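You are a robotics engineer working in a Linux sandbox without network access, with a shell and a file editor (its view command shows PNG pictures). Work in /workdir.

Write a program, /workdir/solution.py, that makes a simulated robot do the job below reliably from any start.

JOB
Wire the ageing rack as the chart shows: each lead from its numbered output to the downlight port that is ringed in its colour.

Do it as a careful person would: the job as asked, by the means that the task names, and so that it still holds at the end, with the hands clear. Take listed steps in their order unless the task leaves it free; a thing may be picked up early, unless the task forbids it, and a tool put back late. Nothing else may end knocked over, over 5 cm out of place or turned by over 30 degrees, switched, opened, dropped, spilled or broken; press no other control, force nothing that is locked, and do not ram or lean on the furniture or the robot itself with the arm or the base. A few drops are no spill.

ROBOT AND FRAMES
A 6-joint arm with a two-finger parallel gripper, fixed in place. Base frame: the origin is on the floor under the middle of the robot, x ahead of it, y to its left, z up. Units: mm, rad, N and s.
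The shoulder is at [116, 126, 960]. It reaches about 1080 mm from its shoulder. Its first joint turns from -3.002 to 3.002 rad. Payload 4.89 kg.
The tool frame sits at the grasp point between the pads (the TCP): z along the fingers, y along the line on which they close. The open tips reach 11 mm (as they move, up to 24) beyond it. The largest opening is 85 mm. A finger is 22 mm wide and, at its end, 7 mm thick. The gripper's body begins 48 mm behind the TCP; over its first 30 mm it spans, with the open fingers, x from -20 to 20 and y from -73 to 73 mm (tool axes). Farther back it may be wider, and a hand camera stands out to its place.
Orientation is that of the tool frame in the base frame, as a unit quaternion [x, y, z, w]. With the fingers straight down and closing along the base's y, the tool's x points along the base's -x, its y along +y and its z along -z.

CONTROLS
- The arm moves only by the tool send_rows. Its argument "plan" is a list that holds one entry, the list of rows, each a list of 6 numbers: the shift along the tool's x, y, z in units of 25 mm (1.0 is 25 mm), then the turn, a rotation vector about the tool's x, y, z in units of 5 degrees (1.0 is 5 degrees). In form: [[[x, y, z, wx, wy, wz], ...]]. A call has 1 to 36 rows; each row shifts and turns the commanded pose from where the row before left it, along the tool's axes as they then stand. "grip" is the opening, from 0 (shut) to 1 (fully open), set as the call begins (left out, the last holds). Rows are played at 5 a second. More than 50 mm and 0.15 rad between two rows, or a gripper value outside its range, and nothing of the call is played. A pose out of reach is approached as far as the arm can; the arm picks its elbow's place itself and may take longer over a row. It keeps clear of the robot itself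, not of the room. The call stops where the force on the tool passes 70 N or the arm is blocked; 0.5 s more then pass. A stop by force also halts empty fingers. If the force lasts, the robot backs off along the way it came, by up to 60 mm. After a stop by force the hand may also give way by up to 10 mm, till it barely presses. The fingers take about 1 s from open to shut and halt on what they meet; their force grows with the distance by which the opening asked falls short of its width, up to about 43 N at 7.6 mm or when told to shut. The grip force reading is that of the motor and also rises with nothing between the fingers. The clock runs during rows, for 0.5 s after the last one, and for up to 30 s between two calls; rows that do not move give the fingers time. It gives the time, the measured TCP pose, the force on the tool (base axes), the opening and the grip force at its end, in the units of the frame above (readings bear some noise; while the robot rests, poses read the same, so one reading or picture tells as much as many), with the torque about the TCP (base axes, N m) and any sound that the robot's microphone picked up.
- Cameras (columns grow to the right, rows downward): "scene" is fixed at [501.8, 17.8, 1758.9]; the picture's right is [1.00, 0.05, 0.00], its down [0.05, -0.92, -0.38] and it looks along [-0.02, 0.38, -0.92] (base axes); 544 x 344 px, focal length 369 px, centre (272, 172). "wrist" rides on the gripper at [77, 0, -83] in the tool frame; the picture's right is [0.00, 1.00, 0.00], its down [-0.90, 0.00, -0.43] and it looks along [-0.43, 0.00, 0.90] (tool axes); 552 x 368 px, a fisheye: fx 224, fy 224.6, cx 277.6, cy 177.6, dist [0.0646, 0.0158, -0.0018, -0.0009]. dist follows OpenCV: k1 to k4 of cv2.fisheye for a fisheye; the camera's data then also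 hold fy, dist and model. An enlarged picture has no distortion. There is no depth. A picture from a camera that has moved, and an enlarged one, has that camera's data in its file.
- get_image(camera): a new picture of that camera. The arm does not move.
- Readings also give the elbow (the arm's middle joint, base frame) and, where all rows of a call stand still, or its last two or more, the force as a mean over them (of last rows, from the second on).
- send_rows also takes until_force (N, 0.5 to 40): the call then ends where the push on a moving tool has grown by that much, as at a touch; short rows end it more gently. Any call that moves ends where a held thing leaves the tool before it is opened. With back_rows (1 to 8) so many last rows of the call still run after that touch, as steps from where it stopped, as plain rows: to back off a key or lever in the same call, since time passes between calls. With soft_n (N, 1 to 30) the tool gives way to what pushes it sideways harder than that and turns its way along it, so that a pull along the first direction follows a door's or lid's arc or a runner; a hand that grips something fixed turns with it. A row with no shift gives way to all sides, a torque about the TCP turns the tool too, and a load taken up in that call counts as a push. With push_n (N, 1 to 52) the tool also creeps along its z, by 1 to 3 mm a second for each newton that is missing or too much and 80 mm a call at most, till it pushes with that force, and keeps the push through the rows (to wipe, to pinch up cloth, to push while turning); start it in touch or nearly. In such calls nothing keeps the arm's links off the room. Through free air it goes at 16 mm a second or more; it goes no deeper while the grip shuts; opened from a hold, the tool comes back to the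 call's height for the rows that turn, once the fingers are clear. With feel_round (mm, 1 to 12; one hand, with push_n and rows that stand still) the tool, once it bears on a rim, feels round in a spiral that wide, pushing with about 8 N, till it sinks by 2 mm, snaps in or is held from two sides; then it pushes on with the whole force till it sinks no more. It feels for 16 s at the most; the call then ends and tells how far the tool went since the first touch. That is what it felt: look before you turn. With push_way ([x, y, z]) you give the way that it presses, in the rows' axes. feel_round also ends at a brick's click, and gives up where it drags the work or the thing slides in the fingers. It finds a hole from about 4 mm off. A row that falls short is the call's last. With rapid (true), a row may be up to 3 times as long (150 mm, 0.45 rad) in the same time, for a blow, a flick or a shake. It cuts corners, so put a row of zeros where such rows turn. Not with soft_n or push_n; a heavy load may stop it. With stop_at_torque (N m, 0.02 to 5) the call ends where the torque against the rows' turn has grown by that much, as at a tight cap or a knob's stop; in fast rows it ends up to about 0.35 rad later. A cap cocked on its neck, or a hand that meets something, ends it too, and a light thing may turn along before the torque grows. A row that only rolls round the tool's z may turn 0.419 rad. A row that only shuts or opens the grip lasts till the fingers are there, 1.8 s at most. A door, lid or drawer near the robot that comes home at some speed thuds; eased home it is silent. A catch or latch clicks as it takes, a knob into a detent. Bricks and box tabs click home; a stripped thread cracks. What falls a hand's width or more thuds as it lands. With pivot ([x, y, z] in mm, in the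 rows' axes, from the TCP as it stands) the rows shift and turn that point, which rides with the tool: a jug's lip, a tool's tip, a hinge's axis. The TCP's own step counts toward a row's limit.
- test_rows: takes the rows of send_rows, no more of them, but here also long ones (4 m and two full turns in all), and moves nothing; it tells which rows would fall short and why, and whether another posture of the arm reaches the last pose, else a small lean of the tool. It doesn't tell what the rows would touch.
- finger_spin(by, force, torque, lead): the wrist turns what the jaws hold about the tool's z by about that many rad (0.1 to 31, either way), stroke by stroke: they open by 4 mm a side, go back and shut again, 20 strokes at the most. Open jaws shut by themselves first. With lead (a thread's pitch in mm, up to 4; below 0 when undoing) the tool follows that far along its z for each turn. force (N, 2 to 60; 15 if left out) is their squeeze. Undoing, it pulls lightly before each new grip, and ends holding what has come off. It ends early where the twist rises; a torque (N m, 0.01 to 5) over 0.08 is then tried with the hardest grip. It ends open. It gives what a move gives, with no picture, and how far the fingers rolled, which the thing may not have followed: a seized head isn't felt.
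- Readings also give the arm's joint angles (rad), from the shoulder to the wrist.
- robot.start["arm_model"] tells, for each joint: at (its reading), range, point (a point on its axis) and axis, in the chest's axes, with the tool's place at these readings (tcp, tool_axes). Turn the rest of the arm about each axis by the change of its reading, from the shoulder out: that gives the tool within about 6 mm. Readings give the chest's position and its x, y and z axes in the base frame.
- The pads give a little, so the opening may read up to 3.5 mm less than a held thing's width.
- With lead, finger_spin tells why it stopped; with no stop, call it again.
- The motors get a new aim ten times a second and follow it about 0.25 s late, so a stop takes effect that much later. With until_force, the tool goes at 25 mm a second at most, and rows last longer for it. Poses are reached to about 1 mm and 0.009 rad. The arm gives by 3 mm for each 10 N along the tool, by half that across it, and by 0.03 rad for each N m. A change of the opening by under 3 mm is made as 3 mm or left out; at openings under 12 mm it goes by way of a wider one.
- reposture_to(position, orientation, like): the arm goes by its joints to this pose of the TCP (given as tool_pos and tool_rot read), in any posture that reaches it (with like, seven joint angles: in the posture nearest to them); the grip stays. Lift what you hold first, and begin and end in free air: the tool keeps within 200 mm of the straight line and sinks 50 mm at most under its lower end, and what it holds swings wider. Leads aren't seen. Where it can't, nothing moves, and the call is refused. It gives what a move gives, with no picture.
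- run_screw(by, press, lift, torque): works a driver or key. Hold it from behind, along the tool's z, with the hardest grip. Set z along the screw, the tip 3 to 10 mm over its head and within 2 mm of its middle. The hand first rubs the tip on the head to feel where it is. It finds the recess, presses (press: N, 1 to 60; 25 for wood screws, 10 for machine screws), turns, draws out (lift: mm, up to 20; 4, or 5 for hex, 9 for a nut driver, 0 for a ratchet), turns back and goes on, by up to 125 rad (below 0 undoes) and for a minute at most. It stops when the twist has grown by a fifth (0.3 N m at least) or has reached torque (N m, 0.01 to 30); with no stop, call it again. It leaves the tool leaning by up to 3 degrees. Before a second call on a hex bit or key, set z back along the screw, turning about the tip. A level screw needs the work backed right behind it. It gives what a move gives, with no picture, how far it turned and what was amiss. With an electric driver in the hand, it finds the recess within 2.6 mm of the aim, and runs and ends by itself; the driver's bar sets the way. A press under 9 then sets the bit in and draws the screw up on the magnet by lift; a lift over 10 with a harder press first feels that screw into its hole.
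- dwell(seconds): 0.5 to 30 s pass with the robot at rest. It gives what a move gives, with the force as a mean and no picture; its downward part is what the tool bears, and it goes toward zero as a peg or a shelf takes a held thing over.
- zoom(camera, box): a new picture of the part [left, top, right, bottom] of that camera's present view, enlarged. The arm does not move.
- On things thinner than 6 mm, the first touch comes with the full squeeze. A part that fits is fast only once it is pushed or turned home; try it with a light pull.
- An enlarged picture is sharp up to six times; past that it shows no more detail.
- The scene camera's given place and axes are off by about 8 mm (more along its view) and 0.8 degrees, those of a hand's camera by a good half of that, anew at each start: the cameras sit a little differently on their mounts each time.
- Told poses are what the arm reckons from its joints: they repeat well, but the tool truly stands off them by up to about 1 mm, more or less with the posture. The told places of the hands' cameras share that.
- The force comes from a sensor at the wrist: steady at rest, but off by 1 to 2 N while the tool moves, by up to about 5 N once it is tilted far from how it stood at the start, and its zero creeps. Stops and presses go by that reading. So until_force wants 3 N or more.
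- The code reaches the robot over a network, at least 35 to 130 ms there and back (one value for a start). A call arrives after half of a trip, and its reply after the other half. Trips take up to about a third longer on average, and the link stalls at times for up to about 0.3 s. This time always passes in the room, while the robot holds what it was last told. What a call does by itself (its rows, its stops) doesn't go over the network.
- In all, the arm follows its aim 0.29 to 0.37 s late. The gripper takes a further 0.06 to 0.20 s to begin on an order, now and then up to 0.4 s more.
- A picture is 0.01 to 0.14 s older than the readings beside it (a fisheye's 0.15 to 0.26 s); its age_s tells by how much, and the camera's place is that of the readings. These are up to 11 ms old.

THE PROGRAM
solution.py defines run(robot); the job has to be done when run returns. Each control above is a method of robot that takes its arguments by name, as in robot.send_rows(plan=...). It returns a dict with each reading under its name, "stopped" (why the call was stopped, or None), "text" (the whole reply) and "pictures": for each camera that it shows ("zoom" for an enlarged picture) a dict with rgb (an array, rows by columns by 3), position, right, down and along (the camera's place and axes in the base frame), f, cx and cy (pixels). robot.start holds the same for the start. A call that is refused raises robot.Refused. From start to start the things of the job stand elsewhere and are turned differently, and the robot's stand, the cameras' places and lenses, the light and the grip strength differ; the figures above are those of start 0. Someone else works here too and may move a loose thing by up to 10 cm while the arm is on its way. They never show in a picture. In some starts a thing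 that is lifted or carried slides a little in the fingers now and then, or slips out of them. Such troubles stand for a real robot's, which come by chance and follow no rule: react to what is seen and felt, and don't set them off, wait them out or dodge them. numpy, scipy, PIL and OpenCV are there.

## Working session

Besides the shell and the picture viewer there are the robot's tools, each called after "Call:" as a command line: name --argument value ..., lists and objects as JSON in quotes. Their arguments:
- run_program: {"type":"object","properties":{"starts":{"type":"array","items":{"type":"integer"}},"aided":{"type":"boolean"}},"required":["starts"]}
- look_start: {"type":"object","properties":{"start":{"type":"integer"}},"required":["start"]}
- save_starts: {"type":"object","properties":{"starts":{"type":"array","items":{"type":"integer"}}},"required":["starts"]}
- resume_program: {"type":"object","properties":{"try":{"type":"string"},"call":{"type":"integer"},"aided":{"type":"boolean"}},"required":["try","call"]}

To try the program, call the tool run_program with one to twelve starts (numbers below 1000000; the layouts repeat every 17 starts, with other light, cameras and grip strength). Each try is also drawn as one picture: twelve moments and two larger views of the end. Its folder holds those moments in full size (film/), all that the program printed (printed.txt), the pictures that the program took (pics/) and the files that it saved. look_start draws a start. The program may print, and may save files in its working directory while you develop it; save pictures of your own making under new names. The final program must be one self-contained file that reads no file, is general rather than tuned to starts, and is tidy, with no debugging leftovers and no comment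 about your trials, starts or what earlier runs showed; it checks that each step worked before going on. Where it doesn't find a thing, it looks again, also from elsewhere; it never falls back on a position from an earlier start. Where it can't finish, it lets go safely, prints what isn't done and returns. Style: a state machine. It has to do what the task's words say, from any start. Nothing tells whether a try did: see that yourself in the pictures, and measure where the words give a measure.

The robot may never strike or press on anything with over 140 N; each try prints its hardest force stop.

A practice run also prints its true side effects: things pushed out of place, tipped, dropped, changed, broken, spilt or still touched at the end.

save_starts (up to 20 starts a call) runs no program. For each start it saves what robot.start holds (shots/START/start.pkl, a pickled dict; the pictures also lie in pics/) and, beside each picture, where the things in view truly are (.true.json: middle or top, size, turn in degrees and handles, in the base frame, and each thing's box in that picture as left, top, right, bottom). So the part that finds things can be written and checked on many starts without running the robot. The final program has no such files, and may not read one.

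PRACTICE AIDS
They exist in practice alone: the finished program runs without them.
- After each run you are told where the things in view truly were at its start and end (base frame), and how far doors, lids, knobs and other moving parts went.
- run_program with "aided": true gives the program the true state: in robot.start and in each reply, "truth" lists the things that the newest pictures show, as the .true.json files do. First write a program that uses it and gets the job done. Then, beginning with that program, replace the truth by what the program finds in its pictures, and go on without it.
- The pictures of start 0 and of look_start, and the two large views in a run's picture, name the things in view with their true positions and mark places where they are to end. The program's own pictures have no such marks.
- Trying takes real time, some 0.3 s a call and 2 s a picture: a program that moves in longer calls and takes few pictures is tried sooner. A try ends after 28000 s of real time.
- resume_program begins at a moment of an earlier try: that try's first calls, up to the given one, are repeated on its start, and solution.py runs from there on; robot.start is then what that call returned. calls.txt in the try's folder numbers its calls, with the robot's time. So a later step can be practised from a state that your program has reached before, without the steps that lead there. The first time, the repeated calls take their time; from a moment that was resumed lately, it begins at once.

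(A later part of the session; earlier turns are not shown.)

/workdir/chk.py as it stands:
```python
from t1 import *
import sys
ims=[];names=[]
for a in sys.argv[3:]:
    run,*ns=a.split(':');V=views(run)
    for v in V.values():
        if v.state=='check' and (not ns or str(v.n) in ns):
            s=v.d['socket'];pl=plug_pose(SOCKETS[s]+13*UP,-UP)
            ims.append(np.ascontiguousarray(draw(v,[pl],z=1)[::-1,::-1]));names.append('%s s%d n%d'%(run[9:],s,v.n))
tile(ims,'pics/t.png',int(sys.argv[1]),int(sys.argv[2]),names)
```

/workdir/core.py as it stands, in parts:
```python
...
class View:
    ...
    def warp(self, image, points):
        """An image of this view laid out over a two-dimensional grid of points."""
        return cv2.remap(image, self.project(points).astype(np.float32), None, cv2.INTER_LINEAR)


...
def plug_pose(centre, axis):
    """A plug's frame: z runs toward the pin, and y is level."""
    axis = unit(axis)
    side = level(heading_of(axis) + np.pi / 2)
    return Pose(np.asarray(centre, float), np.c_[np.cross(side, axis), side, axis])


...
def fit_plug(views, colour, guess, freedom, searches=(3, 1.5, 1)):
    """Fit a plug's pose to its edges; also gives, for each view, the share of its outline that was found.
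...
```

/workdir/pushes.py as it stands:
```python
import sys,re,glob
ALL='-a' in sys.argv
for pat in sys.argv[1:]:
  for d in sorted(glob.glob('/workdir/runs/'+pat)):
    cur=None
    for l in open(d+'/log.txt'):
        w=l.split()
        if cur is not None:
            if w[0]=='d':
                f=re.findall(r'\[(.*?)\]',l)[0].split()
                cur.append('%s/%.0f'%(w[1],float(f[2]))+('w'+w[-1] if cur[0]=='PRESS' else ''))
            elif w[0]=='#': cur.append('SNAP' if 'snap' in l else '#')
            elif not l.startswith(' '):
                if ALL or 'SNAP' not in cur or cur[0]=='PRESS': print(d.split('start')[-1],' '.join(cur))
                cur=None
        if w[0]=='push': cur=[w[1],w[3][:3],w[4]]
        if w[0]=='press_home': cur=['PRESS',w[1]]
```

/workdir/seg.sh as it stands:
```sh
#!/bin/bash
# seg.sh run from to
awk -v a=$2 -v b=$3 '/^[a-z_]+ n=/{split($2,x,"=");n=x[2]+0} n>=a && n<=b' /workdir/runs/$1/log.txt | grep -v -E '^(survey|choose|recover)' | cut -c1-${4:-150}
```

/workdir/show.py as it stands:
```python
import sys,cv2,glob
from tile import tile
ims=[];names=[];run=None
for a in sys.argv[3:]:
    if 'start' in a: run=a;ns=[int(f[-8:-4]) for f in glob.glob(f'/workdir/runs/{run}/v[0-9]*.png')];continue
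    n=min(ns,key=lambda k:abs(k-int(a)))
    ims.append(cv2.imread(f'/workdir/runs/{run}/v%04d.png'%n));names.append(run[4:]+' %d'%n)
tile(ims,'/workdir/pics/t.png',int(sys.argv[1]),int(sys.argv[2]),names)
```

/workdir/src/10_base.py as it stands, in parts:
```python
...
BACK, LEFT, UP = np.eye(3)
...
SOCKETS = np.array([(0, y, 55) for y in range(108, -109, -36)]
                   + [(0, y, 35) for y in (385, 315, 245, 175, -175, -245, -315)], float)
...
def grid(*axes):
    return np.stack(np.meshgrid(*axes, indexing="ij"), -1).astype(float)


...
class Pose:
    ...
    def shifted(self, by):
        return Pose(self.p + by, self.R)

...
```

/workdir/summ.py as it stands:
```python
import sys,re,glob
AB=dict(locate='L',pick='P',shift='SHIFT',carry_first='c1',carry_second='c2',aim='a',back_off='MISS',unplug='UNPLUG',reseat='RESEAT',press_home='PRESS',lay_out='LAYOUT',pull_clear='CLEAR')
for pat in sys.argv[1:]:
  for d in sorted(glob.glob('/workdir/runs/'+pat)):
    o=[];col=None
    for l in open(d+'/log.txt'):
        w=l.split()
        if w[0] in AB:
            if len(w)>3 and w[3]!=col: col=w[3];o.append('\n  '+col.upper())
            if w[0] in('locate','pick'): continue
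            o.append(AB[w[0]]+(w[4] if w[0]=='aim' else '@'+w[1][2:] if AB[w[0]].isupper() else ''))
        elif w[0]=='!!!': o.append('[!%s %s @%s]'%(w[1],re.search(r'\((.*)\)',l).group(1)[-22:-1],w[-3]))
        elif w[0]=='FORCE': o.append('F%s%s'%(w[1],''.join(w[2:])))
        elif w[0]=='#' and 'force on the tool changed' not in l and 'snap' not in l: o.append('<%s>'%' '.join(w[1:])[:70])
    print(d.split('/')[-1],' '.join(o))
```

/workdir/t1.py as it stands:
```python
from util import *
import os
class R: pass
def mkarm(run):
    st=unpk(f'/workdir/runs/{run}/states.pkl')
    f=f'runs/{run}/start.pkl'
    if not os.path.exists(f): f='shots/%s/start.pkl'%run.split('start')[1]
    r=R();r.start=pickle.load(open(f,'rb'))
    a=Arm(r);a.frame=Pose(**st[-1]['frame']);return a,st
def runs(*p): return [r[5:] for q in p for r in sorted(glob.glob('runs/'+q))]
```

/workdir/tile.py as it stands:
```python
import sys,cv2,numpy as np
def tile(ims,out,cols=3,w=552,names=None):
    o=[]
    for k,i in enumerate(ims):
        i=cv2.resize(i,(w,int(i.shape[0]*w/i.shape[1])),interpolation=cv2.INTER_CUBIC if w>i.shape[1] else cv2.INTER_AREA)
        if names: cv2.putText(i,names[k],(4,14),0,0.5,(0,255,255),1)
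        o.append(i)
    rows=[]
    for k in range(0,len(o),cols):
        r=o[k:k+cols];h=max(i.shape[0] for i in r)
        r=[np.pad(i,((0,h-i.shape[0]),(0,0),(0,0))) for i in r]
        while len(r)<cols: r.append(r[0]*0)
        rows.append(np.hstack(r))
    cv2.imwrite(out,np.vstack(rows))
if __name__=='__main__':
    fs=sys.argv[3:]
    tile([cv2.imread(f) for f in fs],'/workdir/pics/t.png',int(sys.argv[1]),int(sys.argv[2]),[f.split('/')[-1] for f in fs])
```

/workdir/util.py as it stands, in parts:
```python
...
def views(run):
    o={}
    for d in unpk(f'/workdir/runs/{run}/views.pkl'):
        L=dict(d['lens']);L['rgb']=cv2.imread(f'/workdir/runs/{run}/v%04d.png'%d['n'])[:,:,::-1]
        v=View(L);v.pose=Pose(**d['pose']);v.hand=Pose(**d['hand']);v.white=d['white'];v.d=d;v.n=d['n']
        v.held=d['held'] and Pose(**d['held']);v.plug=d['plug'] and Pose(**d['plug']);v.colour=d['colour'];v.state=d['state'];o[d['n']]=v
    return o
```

```bash
cd /workdir && python summ.py '016*' | tr -d '\n' | sed 's/016_start/\n\n/g; s/  */ /g' | cut -c1-1300; echo; python pushes.py '016*' | cut -c1-150
```

```text
171 ORANGE c1 a6 c2 a12 BLUE c1 a9 c2 a1 BLACK c1 a3 c2 a11 RED c1 a0 c2 a7 GREEN c1 a5 c2 a10 YELLOW c1 a2 c2 a8 PURPLE c1 a4 c2 a13

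175 ORANGE c1 a12 c2 a6 PRESS@85 RESEAT@98 F104[-1.9,-0.4,-12.5] c2 a6 BLACK c1 a3 BLUE CLEAR@182 c1 a1 GREEN c1 a10 BLACK c2 a11 BLUE c2 a9 GREEN SHIFT@330 c2 a5 PRESS@372 RED c1 a7 c2 a0 YELLOW c1 a2 c2 a8 PURPLE c1 a4 SHIFT@587 c2 a13

177 ORANGE c1 a12 c2 a6 BLUE c1 a9 c2 a1 YELLOW c1 a2 c2 a8 MISS@234 a8 GREEN CLEAR@272 c1 a10 c2 a5 RED SHIFT@341 c1 a0 [!choose ose red plug was seen @400] UNPLUG@407 [!unplug long as the tool got) @411] [!choose ose red plug was seen @423] UNPLUG@430 [!unplug long as the tool got) @434] [!choose ose red plug was seen @444] UNPLUG@451 [!unplug long as the tool got) @455] [!choose ose red plug was seen @465] UNPLUG@472 [!unplug long as the tool got) @476] [!choose ose red plug was seen @486] UNPLUG@493 [!unplug long as the tool got) @497] [!choose ose red plug was seen @507] BLACK SHIFT@518 RED UNPLUG@534 [!unplug long as the tool got) @538] [!choose ose red plug was seen @548] UNPLUG@555 [!unplug long as the tool got) @559] [!choose ose red plug was seen @569] BLACK SHIFT@580 c1 a3 c2 a11 PURPLE c1 a4 c2 a13 RED UNPLUG@748 [!unplug long as the tool got) @752]

178 BLACK c1 a3 BLUE CLEAR@69 c1 a9 BLACK c2 a11 BLUE c2 <150 ['out of reach, approached as far as the arm can: row 14 (row 14: > a1 ORANGE c1 a12 c2 a6 RESEAT@248 F254[0.1,1.8,-11.2] c2 <260 ['out of reach, approached as far as the arm can: row 14 (row 14: > a6 RESEAT@287 F293[-0.6,1.9,-11.8] c2 <299 ['out of reach, approached as far as the arm can: row 14 (row 14: > a6 GREEN c1 a10 c2 a5 RED c1 a0 c2 <452 ['out of reach, approached as far as the arm can: row 11 (row 11: > a7 YELLOW c1 a2 c2 <533 ['out of reach, approached as far as the arm can: row 13 (row 13: > a8 PURPLE c1 a4 c2 a13

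179 ORANGE c1 a12 c2 a6 PRESS@88 BLUE c1 a9 c2 a1 GREEN c1 a10 c2 a5 RED c1 a7 c2 a0 YELLOW c1 a2 c2 a8 BLACK CLEAR@413 c1 a3 c2 a11 PURPLE SHIFT@481 c1 a4 c2 a13 ORANGE RESEAT@630 F635[4.1,-3.0,7.8] c2 [!carry_second long as the tool got) @640] c2 a6 F695[3.1,0.8,8.0]

180 BLUE c1 a9 c2 <74 ['out of reach, approached as far as the arm can: row 14 (row 14: j> a1 BLACK c1 a3 c2 <150 ['out of reach, approached as far as the arm can: row 14 (row 14: > a11 ORANGE c1 a6 c2 <225 ['out of reach, approached as far as the arm can: row 14 (row 14: > a12 YELLOW c1 a2 c2 <302 ['out of reach, approached as far as the arm can: row 13 (row 13: > a8 PURPLE [!locate made out from near by @327] GREEN CLEAR@345 c1 a10 c2 a5 RED c1 a0 c2 <464 ['out of reach, approached as far as the arm can: row 12 (row 12: > a7 PURPLE [!locate made out from near by @489] [!locate made out from near by @499] LAYOUT@507 <508 ['out of reach, approached as far as the arm can: row 21 (row 21: > <512 ['out of reach, approached as far as the arm can: row 14 (row 14: > c1 a4 c2 <574 ['out of reach, approached as far as the arm can: row 14 (row 14: > a13

181 BLUE c1 a9 c2 a1 BLACK c1 a11 c2 a3 ORANGE c1 a12 c2 a6 MISS@233 a6 GREEN c1 a10 c2 a5 RED c1 a7 c2 a0 YELLOW c1 a2 c2 a8 PURPLE c1 a4 c2 <548 ['out of reach, approached as far as the arm can: row 14 (row 14: > a13

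182 ORANGE c1 a12 c2 a6 BLACK c1 a3 c2 a11 RED c1 a7 c2 a0 YELLOW c1 a2 c2 a8 PURPLE c1 a4 c2 a13 BLUE CLEAR@400 c1 a1 c2 a9 GREEN c1 a5 c2 a10

183 ORANGE c1 a12 c2 a6 PRESS@86 BLUE c1 a1 c2 a9 BLACK c1 a3 c2 a11 PRESS@244 RESEAT@257 c2 a11 GREEN c1 a10 c2 a5 RED c1 a0 PRESS@397 c2 a7 YELLOW c1 a2 c2 a8 PURPLE c1 a4 c2 a13

184 ORANGE c1 a6 c2 a12 BLUE c1 a1 c2 a9 BLACK c1 a11 c2 a3 GREEN c1 a10 c2 a5 RED c1 a7 c2 a0 YELLOW c1 a2 c2 a8 PURPLE c1 a4 c2 a13

185 BLUE c1 a9 c2 a1 ORANGE c1 a12 c2 a6 BLACK c1 a3 c2 a11 GREEN c1 a5 c2 a10 RED c1 a0 c2 <377 ['out of reach, approached as far as the arm can: row 13 (row 13: > a7 YELLOW c1 a2 c2 <453 ['out of reach, approached as far as the arm can: row 14 (row 14: > a8 PURPLE c1 a4 c2 a13

186 ORANGE c1 a12 c2 a6 BLUE c1 a1 c2 a9 BLACK c1 a3 c2 a11 YELLOW c1 a2 c2 a8 PURPLE c1 a4 c2 a13 RED c1 a0 c2 a7 GREEN c1 a5 c2 a10

175 n=78 ora 6 2.5/5 4.2/11 5.0/17 6.8/22 11.7/21 11.8/0
175 PRESS n=85 0.9/10w5.3
175 n=365 gre 5 2.6/6 4.0/12 5.0/17 6.5/22 11.4/21 11.6/1
175 PRESS n=372 1.6/11w4.1 2.2/17w4.1 3.4/23w4.4 4.3/29w4.4 6.6/35w4.4 SNAP 8.0/40w4.4
177 n=230 yel 8 1.5/8 1.4/12 1.4/15 1.5/5
178 n=231 ora 6 2.3/7 3.8/12 4.6/17 5.9/24 7.7/27 9.9/30 10.5/36 10.3/4
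178 n=269 ora 6 2.0/6 3.8/11 4.7/17 5.8/22 6.8/27 9.8/30 10.7/35 11.2/42 11.6/5
179 n=80 ora 6 3.0/8 5.0/12 6.5/17 6.8/22 10.4/25 11.8/31 11.4/6
179 PRESS n=88 1.1/16w5.9
181 n=230 ora 6 -0.1/10 -0.1/13 0.6/4
183 n=79 ora 6 1.5/10 3.1/10 4.5/16 5.9/23 9.6/23 14.0/25 14.1/4
183 PRESS n=86 1.5/16w5.1 2.7/23w5.1 SNAP 5.4/26w5.1 7.0/32w5.1 9.1/36w5.5
183 n=237 bla 11 2.4/8 3.8/13 5.6/21 8.4/23 12.3/23 12.5/2
183 PRESS n=244 0.4/15w5.1
183 n=391 red 0 2.5/8 4.2/14 5.1/20 7.7/23 12.4/23 12.5/4
183 PRESS n=397 2.8/14w6.1 3.2/22w6.1 SNAP 7.3/24w6.1 8.4/30w6.5
```

```bash
cd /workdir && cat > chks.py <<'E'
import re,glob,sys,numpy as np
np.set_printoptions(precision=2,suppress=True)
A={}
for d in sorted(glob.glob('runs/'+sys.argv[1])):
    on=False
    for l in open(d+'/log.txt'):
        if not l.startswith(' '): on=l.startswith('check');c=l.split()[3] if on else None
        m=on and re.match(r'   fit \[(\d+)\] \[(.*?)\] h\S+ p\S+ \[(.*?)\]',l)
        if m:
            x,y,z=map(float,m[2].split());port=abs(y)>140;h=z-(48 if port else 68)
            A.setdefault((c,port),[]).append((h,float(m[3])))
            if h>1.1 or h<-0.7 or float(m[3])<0.4: print(d[-3:],m[1],c[:3],'P' if port else 'O','%.1f'%h,m[3],end=' | ')
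print()
for k,v in sorted(A.items()): v=np.array(v);print(k,len(v),np.percentile(v[:,0],[0,10,50,90,100]),np.percentile(v[:,1],[0,10,50]))
E
python chks.py '016*'
```

```text
175 94 ora O 4.4 0.91 | 175 96 ora O 4.5 0.93 | 175 98 ora O 4.2 0.98 | 177 391 red O 2.1 0.77 | 177 414 red O 1.6 0.7 | 178 244 ora O 2.6 0.69 | 178 246 ora O 2.1 0.64 | 178 248 ora O 2.6 0.44 | 178 283 ora O 2.8 0.71 | 178 285 ora O 2.7 0.79 | 178 287 ora O 2.5 0.74 | 179 97 ora O 3.7 0.71 | 179 99 ora O -1.4 0.49 | 179 626 gre O -1.3 0.36 | 179 628 gre O 3.7 0.64 | 179 630 gre O 1.6 0.51 | 179 698 ora O -2.7 0.48 | 179 760 gre O -2.8 0.48 | 180 604 yel P -0.8 0.69 | 180 608 yel P -0.7 0.71 | 180 614 blu P -0.7 0.73 | 180 670 ora P -0.7 0.72 | 180 674 ora P -0.8 0.71 | 182 553 yel P -0.7 0.71 | 182 557 blu P -1.1 0.73 | 183 253 bla P 2.3 0.79 | 183 255 bla P 2.5 0.81 | 183 257 bla P 2.1 0.83 | 184 554 yel P -1.6 0.51 | 185 569 blu P -1.9 0.66 | 185 571 blu P -1.4 0.55 | 
('black', False) 51 [-0.3  0.   0.4  0.8  1. ] [0.82 0.86 0.9 ]
('black', True) 54 [-0.4 -0.3  0.1  0.4  2.5] [0.54 0.69 0.72]
('blue', False) 51 [-0.2  0.   0.4  0.7  0.9] [0.83 0.92 0.99]
('blue', True) 51 [-1.9 -0.6 -0.1  0.1  0.3] [0.55 0.66 0.72]
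('green', False) 90 [-2.8  0.1  0.5  0.8  3.7] [0.36 0.69 0.9 ]
('green', True) 18 [-0.6 -0.5  0.   0.4  0.4] [0.7  0.71 0.72]
('orange', False) 23 [-2.7  0.   0.8  4.1  4.5] [0.44 0.52 0.86]
('orange', True) 93 [-0.8  -0.48 -0.1   0.48  0.7 ] [0.61 0.71 0.72]
('purple', False) 51 [-0.3 -0.1  0.5  0.8  1. ] [0.72 0.84 0.89]
('purple', True) 39 [-0.5  -0.22  0.    0.4   0.8 ] [0.71 0.71 0.72]
('red', False) 61 [-0.3  0.2  0.5  0.9  2.1] [0.64 0.7  0.96]
('red', True) 50 [-0.5  -0.21  0.1   0.6   0.8 ] [0.69 0.7  0.72]
('yellow', False) 51 [-0.1  0.   0.5  0.8  1.1] [0.64 0.85 0.97]
('yellow', True) 51 [-1.6 -0.6 -0.1  0.3  0.6] [0.51 0.7  0.72]
```

```bash
cd /workdir && ./seg.sh 016_start177 335 392 140 | grep -v '^      d'; python show.py 4 390 016_start177 337 339 343 356 360 364 372 391 >/dev/null; grep -h 'out of reach' runs/016*/log.txt | cut -c60-260 | head -20
```

```text
locate n=337 t=780 red 
   fit [339, 341] [-112.7  174.6    5.3] h73 p-1.0 [1.0, 0.98] moved [ 1.1 -0.1 -0. ] [ 0.1  3.2 -1.9] err [-1.7  0.3 -0.3] 90
   in the way 63
shift n=341 t=788 red 
   in the way 50
   in the way 112
   in the way 2
   in the way 47
   in the way 101
   in the way 3
   in the way 176
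   in the way 161
   fit [343] [-113.4  174.9    5.3] h73 p-0.9 [1.0] moved [-0.1  0.7  0.1] [-0.1 -0.1  2. ] err [-1.6 -0.3 -0.4] 90
      # 345 stopped in row 6: the force on the tool changed by as much as was asked; the commanded pos []
      # 350 stopped in row 5: the force on the tool changed by as much as was asked; the commanded pos []
locate n=358 t=816 red 
   fit [360, 362] [-111.6  127.    30.2] h69 p34.8 [0.34, 0.09] moved [ 0.8 -2.  -3.5] [-0.   6.5 11.1] err [  7.5   2.1 -18.4] 103
   fit [360, 362] [-104.2  142.7    6.5] h52 p3.8 [0.71, 0.78] moved [ 1.4  0.  -1.1] [ 0.6  0.9 -1.5] err [-1.6 -0.1 -0.8] 93
pick n=362 t=824 red 
   fit [364] [-104.5  142.9    6.4] h53 p3.6 [0.45] moved [ 0.   0.4 -0. ] [-0.2  0.2 -4. ] err [-1.6 -0.6 -0.8] 93
carry_first n=368 t=836 red 
approach n=372 t=850 red 
   fit [374] [-94.9 108.5 139.1] h-16 p-88.6 [0.27] moved [-0.7 -0.1  0.1] [-0.   1.2  0.9] err [ 0.1  0.6 -1.9] 1
   fit [374] [-93.3 108.8 139.3] h6 p-80.1 [0.27] moved [ 0.9 -0.1 -0. ] [-0.  -1.5 -0. ] err [-1.2  0.5 -1.9] 1
   fit [374] [-97.9 108.  139.5] h-168 p-74.3 [0.43] moved [-3.7 -0.1  0.3] [-0.1 -4.3  0. ] err [ 2.6  0.5 -2.2] 1
   fit [374] [-91.1 109.1 139.1] h-27 p-89.1 [0.2] moved [-0.9 -0.   0. ] [-0.   0.8 -1.3] err [-3.7  0.4 -1.9] 1
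   fit [374] [-90.8 109.2 139. ] h7 p-77.8 [0.19] moved [-0.5 -0.1  0. ] [-0.   0.7 -1.6] err [-3.6  0.4 -2.8] 1
   fit [374] [-92.3 108.7 139.3] h-167 p-80.5 [0.16] moved [-2.   0.1  0.3] [-0.   2.  -1.2] err [-2.8  0.2 -1.2] 1
   fit [374] [-100.7  107.   139.2] h-117 p-89.4 [0.43] moved [-2.7  0.5 -0. ] [ 0.1 -0.3 -2.8] err [ 6.   0.3 -1.8] 1
   fit [374] [-99.3 107.4 139. ] h8 p-76.3 [0.25] moved [-1.3  0.3 -0.1] [ 0.1  2.3 -1.1] err [ 5.   0.2 -0.8] 1
   fit [374] [-98.1 107.9 139.2] h-168 p-75.6 [0.42] moved [ 0.1 -0.  -0.1] [-0.1 -2.9  0.6] err [ 2.8  0.5 -2.5] 1
   hold [ 1.9 -0.  24.2] 52.1 w 12.3
aim n=374 t=854 red 0
      # 377 stopped in row 11: the force on the tool changed by as much as was asked; the commanded po []
push n=380 t=869 red 0
      # 384  ['heard: snap']
release n=387 t=877 red 
review n=389 t=882 red 
check n=389 t=882 red 
   fit [391] [ -0.1 108.3  70.1] h-72 p-89.7 [0.77] moved [-0.1 -0.3 -2.1] [ -0.3   0.1 -15.4] err [0.  0.3 0.1] 0
   fit [393] [ -0.1 107.8  68.4] h-134 p-89.8 [0.64] moved [-0.1  0.2 -0.4] [-0.1 -0.1  2. ] err [ 0.1 -0.2 -1.6] 0
an: row 14 (row 14: joint 3 at its end (1 is at the shoulder); short by 5.0 mm and 0.017 rad)']
an: row 14 (row 14: joint 3 at its end (1 is at the shoulder); short by 7.0 mm and 0.017 rad)']
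an: row 14 (row 14: joint 3 at its end (1 is at the shoulder); short by 12.0 mm and 0.035 rad)']
an: row 11 (row 11: joint 3 at its end (1 is at the shoulder); short by 8.0 mm and 0.035 rad)']
an: row 13 (row 13: joint 3 at its end (1 is at the shoulder); short by 16.0 mm and 0.052 rad)']
n: row 14 (row 14: joint 3 at its end (1 is at the shoulder); short by 4.0 mm and 0.017 rad)']
an: row 14 (row 14: joint 3 at its end (1 is at the shoulder); short by 9.0 mm and 0.035 rad)']
an: row 14 (row 14: joint 3 at its end (1 is at the shoulder); short by 14.0 mm and 0.052 rad)']
an: row 13 (row 13: joint 3 at its end (1 is at the shoulder); short by 7.0 mm and 0.017 rad)']
an: row 12 (row 12: joint 3 at its end (1 is at the shoulder); short by 8.0 mm and 0.035 rad)']
an: row 21 (row 21: joint 3 at its end (1 is at the shoulder); short by 6.0 mm and 0.0 rad)']
an: row 14 (row 14: joint 3 at its end (1 is at the shoulder); short by 15.0 mm and 0.0 rad)']
an: row 14 (row 14: joint 3 at its end (1 is at the shoulder); short by 16.0 mm and 0.052 rad)']
an: row 14 (row 14: joint 3 at its end (1 is at the shoulder); short by 9.0 mm and 0.035 rad)']
an: row 13 (row 13: joint 3 at its end (1 is at the shoulder); short by 10.0 mm and 0.035 rad)']
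an: row 14 (row 14: joint 3 at its end (1 is at the shoulder); short by 4.0 mm and 0.017 rad)']
```

View /workdir/pics/t.png

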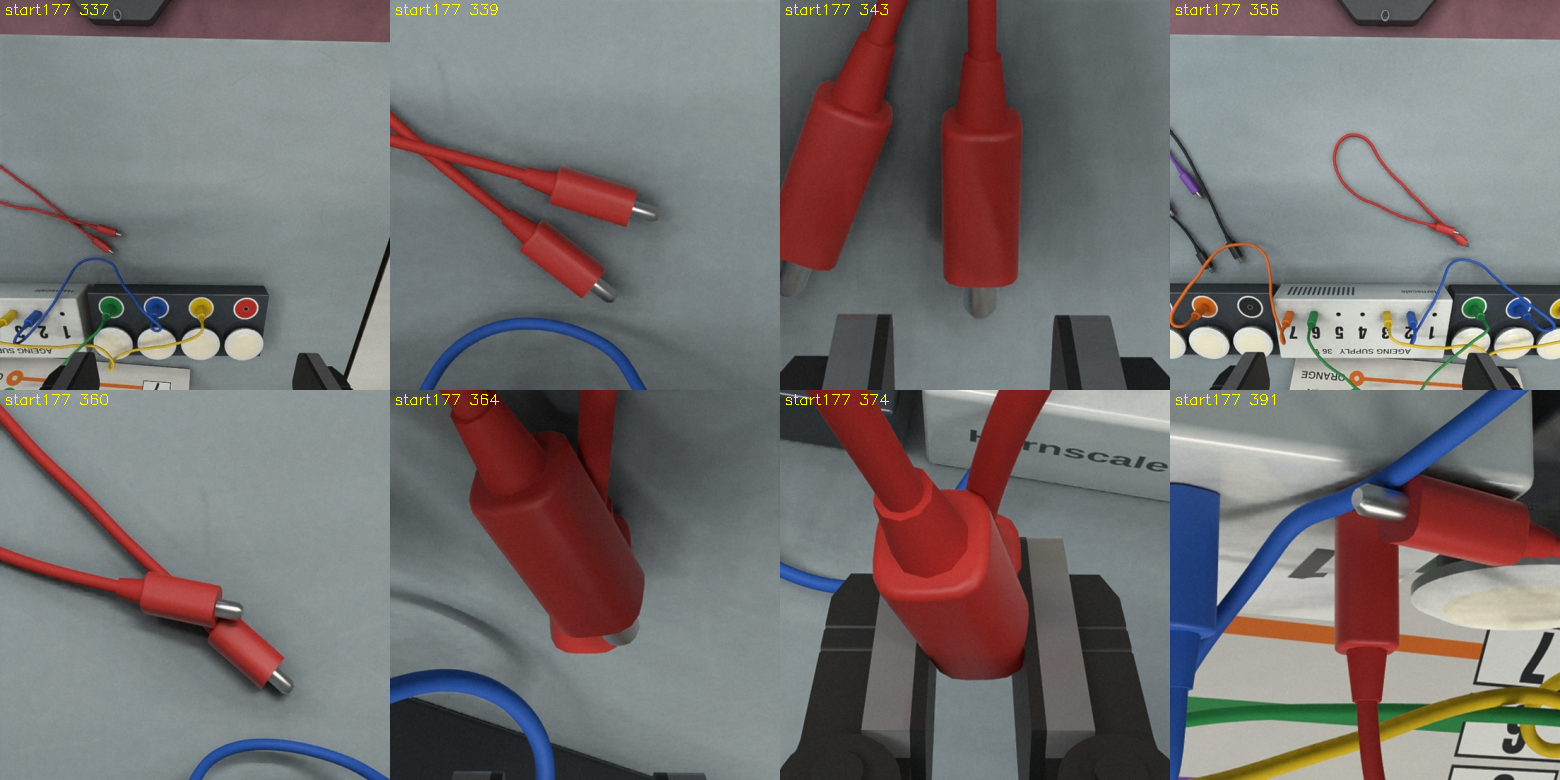

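```bash
cd /workdir && python chk.py 5 310 016_start178:244:248:283:287:321:322:323 016_start179:97:99:626:628:630:698:760 016_start175:94 016_start183:253 016_start185:569; cp pics/t.png pics/u.png; cat > t2.py <<'E'
from t1 import *
ims=[];names=[]
for r in runs('016*'):
    V=views(r)
    v=[v for v in V.values() if v.state=='survey'][-2]
    G=grid(np.arange(130,-120,-1.0),np.arange(330,-330,-1.0),[70])[:,:,0]
    ims.append(v.warp(v.rgb[:,:,::-1].copy(),G));names.append(r[-3:])
tile(ims,'pics/t.png',3,520,names)
E
python t2.py; ./seg.sh 016_start179 622 700 130 | grep -v -E '^(      d|review|release)' | head -50
```

```text
check n=624 t=1322 green 
   fit [626] [   0.1 -108.3   66.7] h112 p-89.5 [0.36] moved [0.1 0.3 1.3] [ 0.5 -0.2 -1.2]
   fit [628] [  -0.1 -108.4   71.7] h70 p-89.1 [0.64] moved [-0.1  0.4 -3.7] [0.9 0.2 9. ]
   fit [630] [  -0.  -108.5   69.6] h87 p-89.2 [0.51] moved [-0.   0.5 -1.6] [ 0.8 -0.1 21.1]
reseat n=630 t=1328 orange 
      FORCE 635 [4.1, -3.0, 7.8]
carry_second n=639 t=1351 orange 
      # 640 stopped in row 3: the force on the tool changed by as much as was asked; the commanded pos []
!!! carry_second Trouble("a move ended early (stopped in row 3: the force on the tool changed by as much as was asked; the command
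      # 643 stopped in row 7: the force on the tool changed by as much as was asked; the commanded pos []
check n=644 t=1365 orange 
   fit [646] [  -0.1 -174.6   48.4] h-69 p-88.2 [0.81] moved [-0.1 -0.4 -0.4] [ -1.7   0.4 -13.8] err [-0.1  0.1 -1.7] 2
   fit [648] [   0.1 -174.6   48.5] h-111 p-88.5 [0.74] moved [ 0.1 -0.4 -0.5] [-1.4 -0.4  7.1] err [-0.3  0.1 -1.7] 2
   fit [650] [   0.  -174.6   48.6] h-89 p-88.0 [0.83] moved [ 0.  -0.4 -0.6] [-2.   0.1  1. ] err [-0.2  0.1 -1.6] 2
check n=650 t=1372 black 
   fit [652] [   0.1 -245.2   48.5] h-101 p-89.9 [0.72] moved [ 0.1  0.2 -0.5] [-0.1 -0.  -6.6]
   fit [654] [  -0.1 -245.2   48.3] h95 p-89.9 [0.71] moved [-0.1  0.2 -0.3] [ 0.1 -0.   2.5]
   fit [656] [  -0.  -245.1   48.7] h126 p-89.9 [0.72] moved [-0.   0.1 -0.7] [ 0.1 -0.1 -1.3]
check n=656 t=1378 orange 
   fit [658] [  -0.3 -314.2   48.6] h-69 p-87.3 [0.73] moved [-0.3 -0.8 -0.6] [-2.6  0.8 -6.2]
   fit [660] [   0.3 -314.2   48.1] h-109 p-87.4 [0.72] moved [ 0.3 -0.8 -0.1] [-2.5 -0.7  5.8]
   fit [662] [   0.  -314.2   48.4] h-92 p-87.3 [0.73] moved [ 0.  -0.8 -0.4] [-2.7 -0.1  1. ]
locate n=669 t=1394 orange 
   fit [671, 673] [-150.9 -169.7    6. ] h-39 p-0.0 [0.97, 1.0] moved [ 0.1  0.  -0. ] [-0.3  0.9 11.3]
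pick n=673 t=1401 orange 
   fit [675] [-150.8 -169.7    6.3] h-39 p0.2 [0.92] moved [-0.3  0.1  0.2] [ 0.3 -0.3  2.4]
carry_second n=679 t=1413 orange 
   fit [681] [-130.1 -107.7  278.2] h-13 p-88.5 [0.84] moved [-0.3  0.4 -0. ] [-0.1  1.4  2. ]
   hold [ 1.8  0.  25. ] 50.8 w 12.4
aim n=682 t=1439 orange 6
      # 685 stopped in row 10: the force on the tool changed by as much as was asked; the commanded po []
push n=688 t=1453 orange 6
      # 691  ['heard: snap']
      FORCE 695 [3.1, 0.8, 8.0]
check n=696 t=1464 orange 
   fit [698] [  -0.  -107.9   65.3] h-86 p-89.8 [0.48] moved [-0.  -0.1  2.7] [-0.2  0.  -4.4]
check n=698 t=1472 orange 
   fit [700] [ -0.  385.1  48.5] h135 p-89.8 [0.72] moved [-0.  -0.1 -0.5] [ 0.1 -0.1 -2.7] err [-0.7 -0.3 -0.6] 1
   fit [702] [ -0.  385.   48.2] h101 p-89.9 [0.72] moved [-0.   0.  -0.2] [ 0.1 -0.   7. ] err [-0.8 -0.3 -1. ] 1
   fit [704] [ -0.  385.3  48.3] h-115 p-89.9 [0.73] moved [-0.  -0.3 -0.3] [-0.1 -0.   1.9] err [-0.8 -0.1 -0.9] 1
```

View /workdir/pics/u.png

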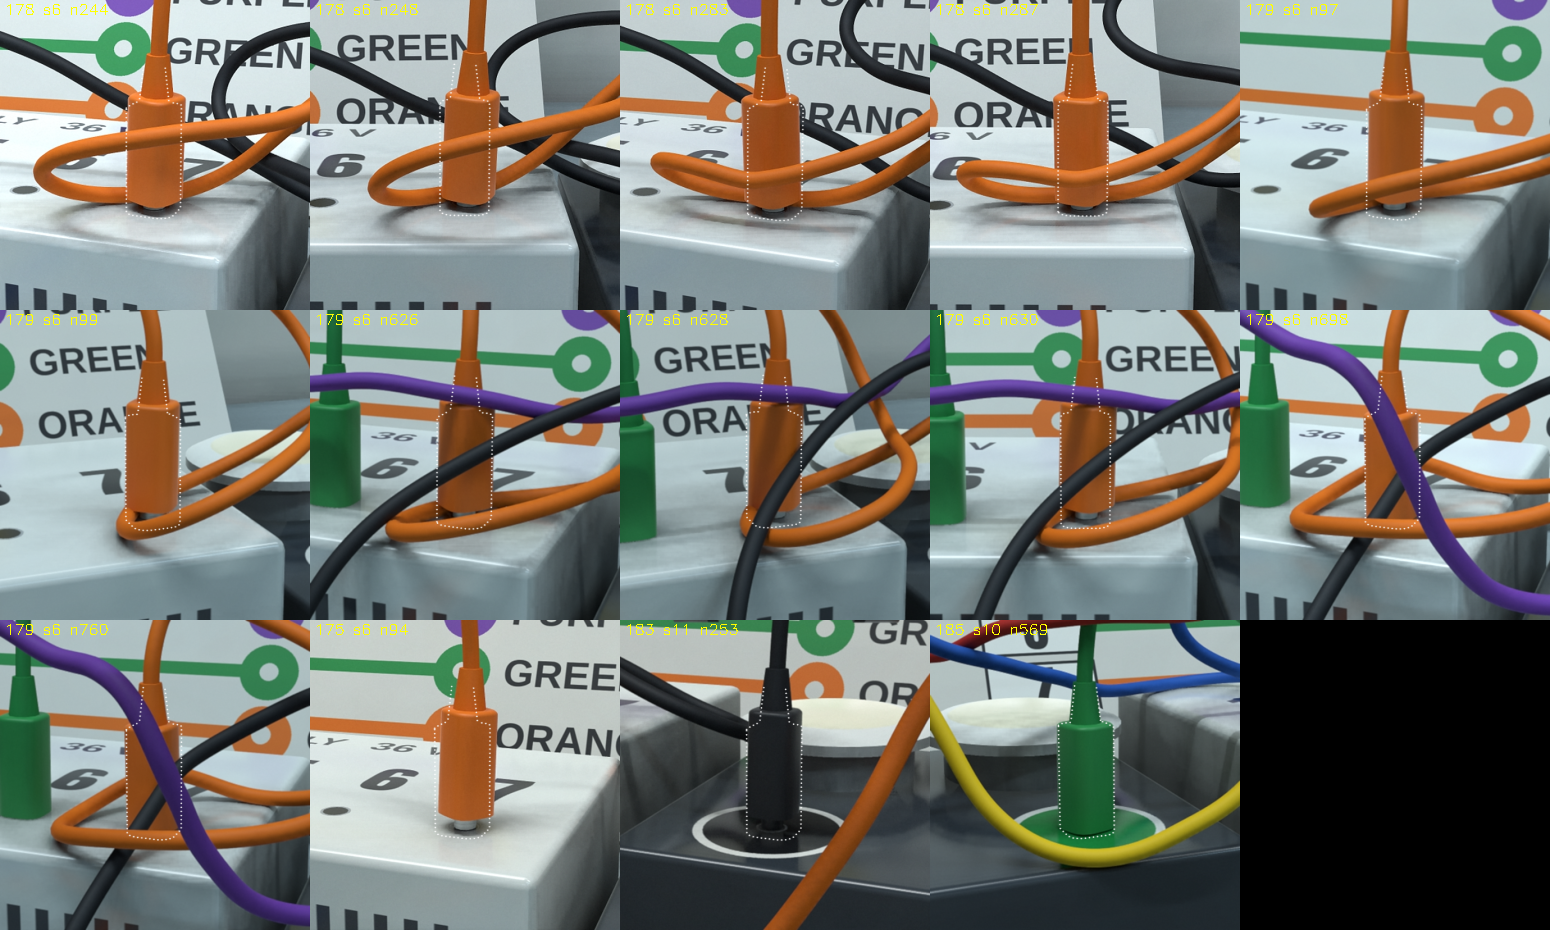

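View /workdir/pics/t.png

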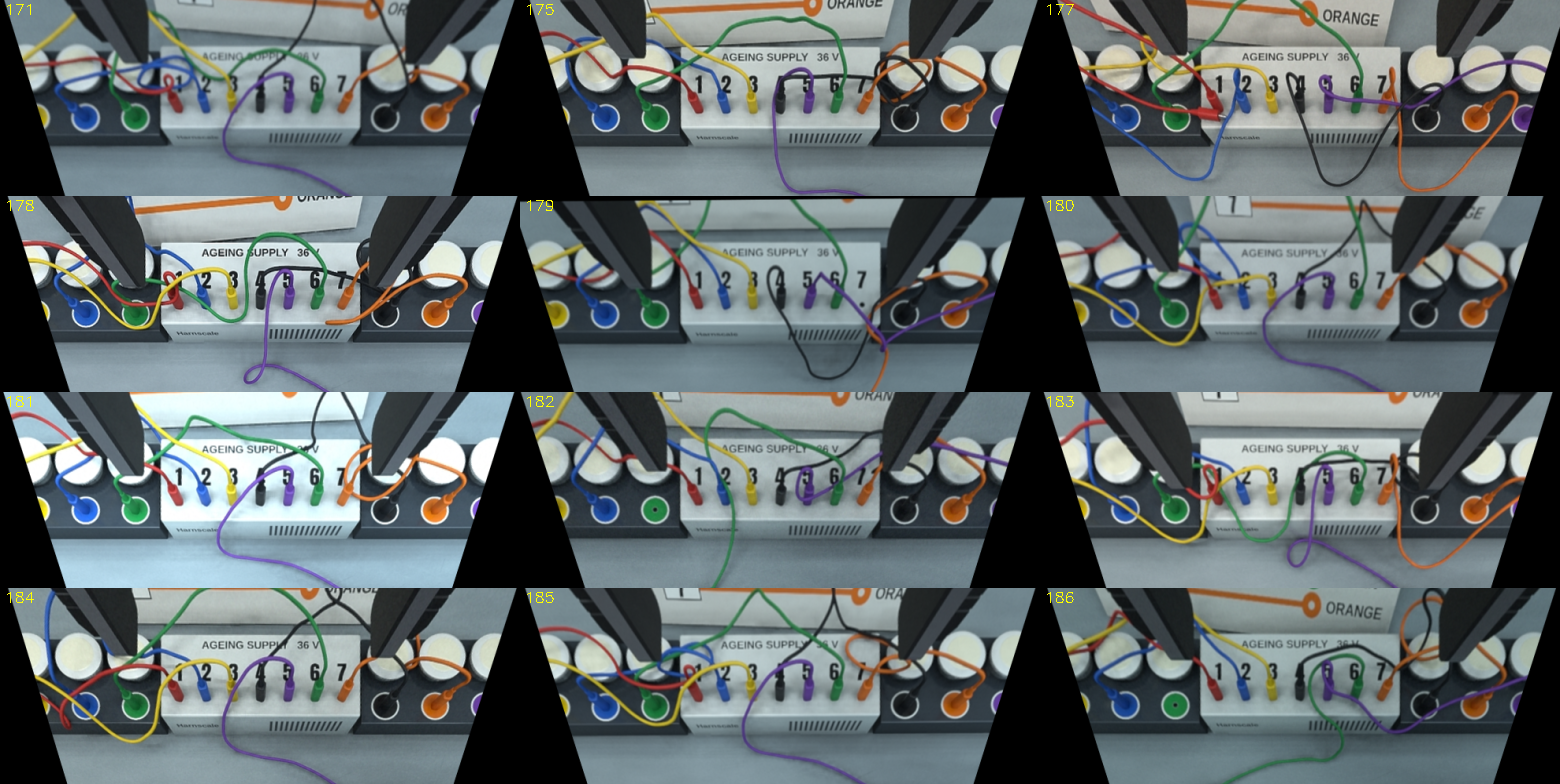

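```bash
cd /workdir && ./seg.sh 016_start180 318 327 140 | tail -4; ./seg.sh 016_start180 484 499 140 | tail -6;  python show.py 4 390 016_start180 325 327 487 489 >/dev/null; cat > t2.py <<'E'
from t1 import *
from multiprocessing import Pool
def f(r):
    o=[]
    for v in views(r).values():
        if v.state!='check': continue
        s=v.d['socket'];home=plug_pose(SOCKETS[s]+13*UP,-UP)
        fits=[fit_plug([v],v.colour,home.shifted(h*UP),(0.3,0.3,1.5,0.02,0.02,0.4),(1.5,1)) for h in (0.3,3,5.5)]
        o.append((r[-3:],v.n,s,[(round(p.p[2]-home.p[2],1),round(sh[0],2)) for p,sh in fits]))
    return o
with Pool(4) as p: R_=sum(p.map(f,runs('016*')),[])
n=0
for r,k,s,F in R_:
    b=max(F,key=lambda f:f[1])
    if b[0]>1.1 or b[0]<-0.9 or b[1]<0.55: print(r,k,s,F)
    else: n+=1
print(n)
E
python t2.py
```

```text
review n=318 t=685 yellow 
locate n=325 t=695 purple 
!!! locate Trouble('the plug was not made out from near by') n= 327 w 85.2
locate n=487 t=1051 purple 
!!! locate Trouble('the plug was not made out from near by') n= 489 w 85.2
review n=490 t=1057 purple 
locate n=497 t=1066 purple 
!!! locate Trouble('the plug was not made out from near by') n= 499 w 85.2
175 94 6 [(-0.1, 0.49), (4.4, 0.56), (4.5, 0.56)]
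175 96 6 [(1.6, 0.55), (4.5, 0.93), (4.6, 0.94)]
175 98 6 [(0.3, 0.32), (4.3, 1.0), (4.4, 0.99)]
175 679 3 [(0.4, 0.44), (2.7, 0.28), (5.6, 0.25)]
177 391 0 [(1.7, 0.76), (2.2, 0.77), (4.0, 0.57)]
177 827 12 [(0.3, 0.54), (2.0, 0.51), (4.7, 0.47)]
178 244 6 [(1.0, 0.43), (2.6, 0.71), (5.1, 0.51)]
178 246 6 [(1.2, 0.26), (3.1, 0.3), (5.8, 0.16)]
178 248 6 [(0.3, 0.1), (2.9, 0.17), (5.5, 0.1)]
178 283 6 [(0.9, 0.46), (2.8, 0.7), (4.8, 0.57)]
178 285 6 [(1.2, 0.52), (2.7, 0.78), (4.5, 0.62)]
178 287 6 [(1.7, 0.64), (2.4, 0.78), (4.8, 0.59)]
179 97 6 [(2.3, 0.51), (3.7, 0.71), (5.6, 0.54)]
179 99 6 [(0.9, 0.53), (3.9, 0.81), (4.1, 0.82)]
179 626 6 [(1.0, 0.38), (3.7, 0.51), (5.6, 0.48)]
179 628 6 [(1.7, 0.49), (3.7, 0.65), (4.5, 0.62)]
179 630 6 [(1.5, 0.52), (3.8, 0.59), (4.0, 0.61)]
179 698 6 [(1.1, 0.48), (2.5, 0.46), (4.1, 0.4)]
179 760 6 [(0.8, 0.47), (2.3, 0.44), (4.2, 0.37)]
182 557 10 [(-1.0, 0.73), (2.7, 0.59), (5.4, 0.52)]
183 253 11 [(2.1, 0.72), (4.0, 0.78), (4.0, 0.81)]
183 255 11 [(2.2, 0.81), (4.0, 0.88), (4.1, 0.87)]
183 257 11 [(1.3, 0.78), (3.0, 0.8), (4.8, 0.8)]
183 672 12 [(0.1, 0.54), (2.7, 0.46), (4.7, 0.42)]
183 674 12 [(-0.1, 0.51), (2.0, 0.46), (5.4, 0.34)]
184 554 9 [(-0.3, 0.51), (2.8, 0.47), (4.9, 0.43)]
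708
```

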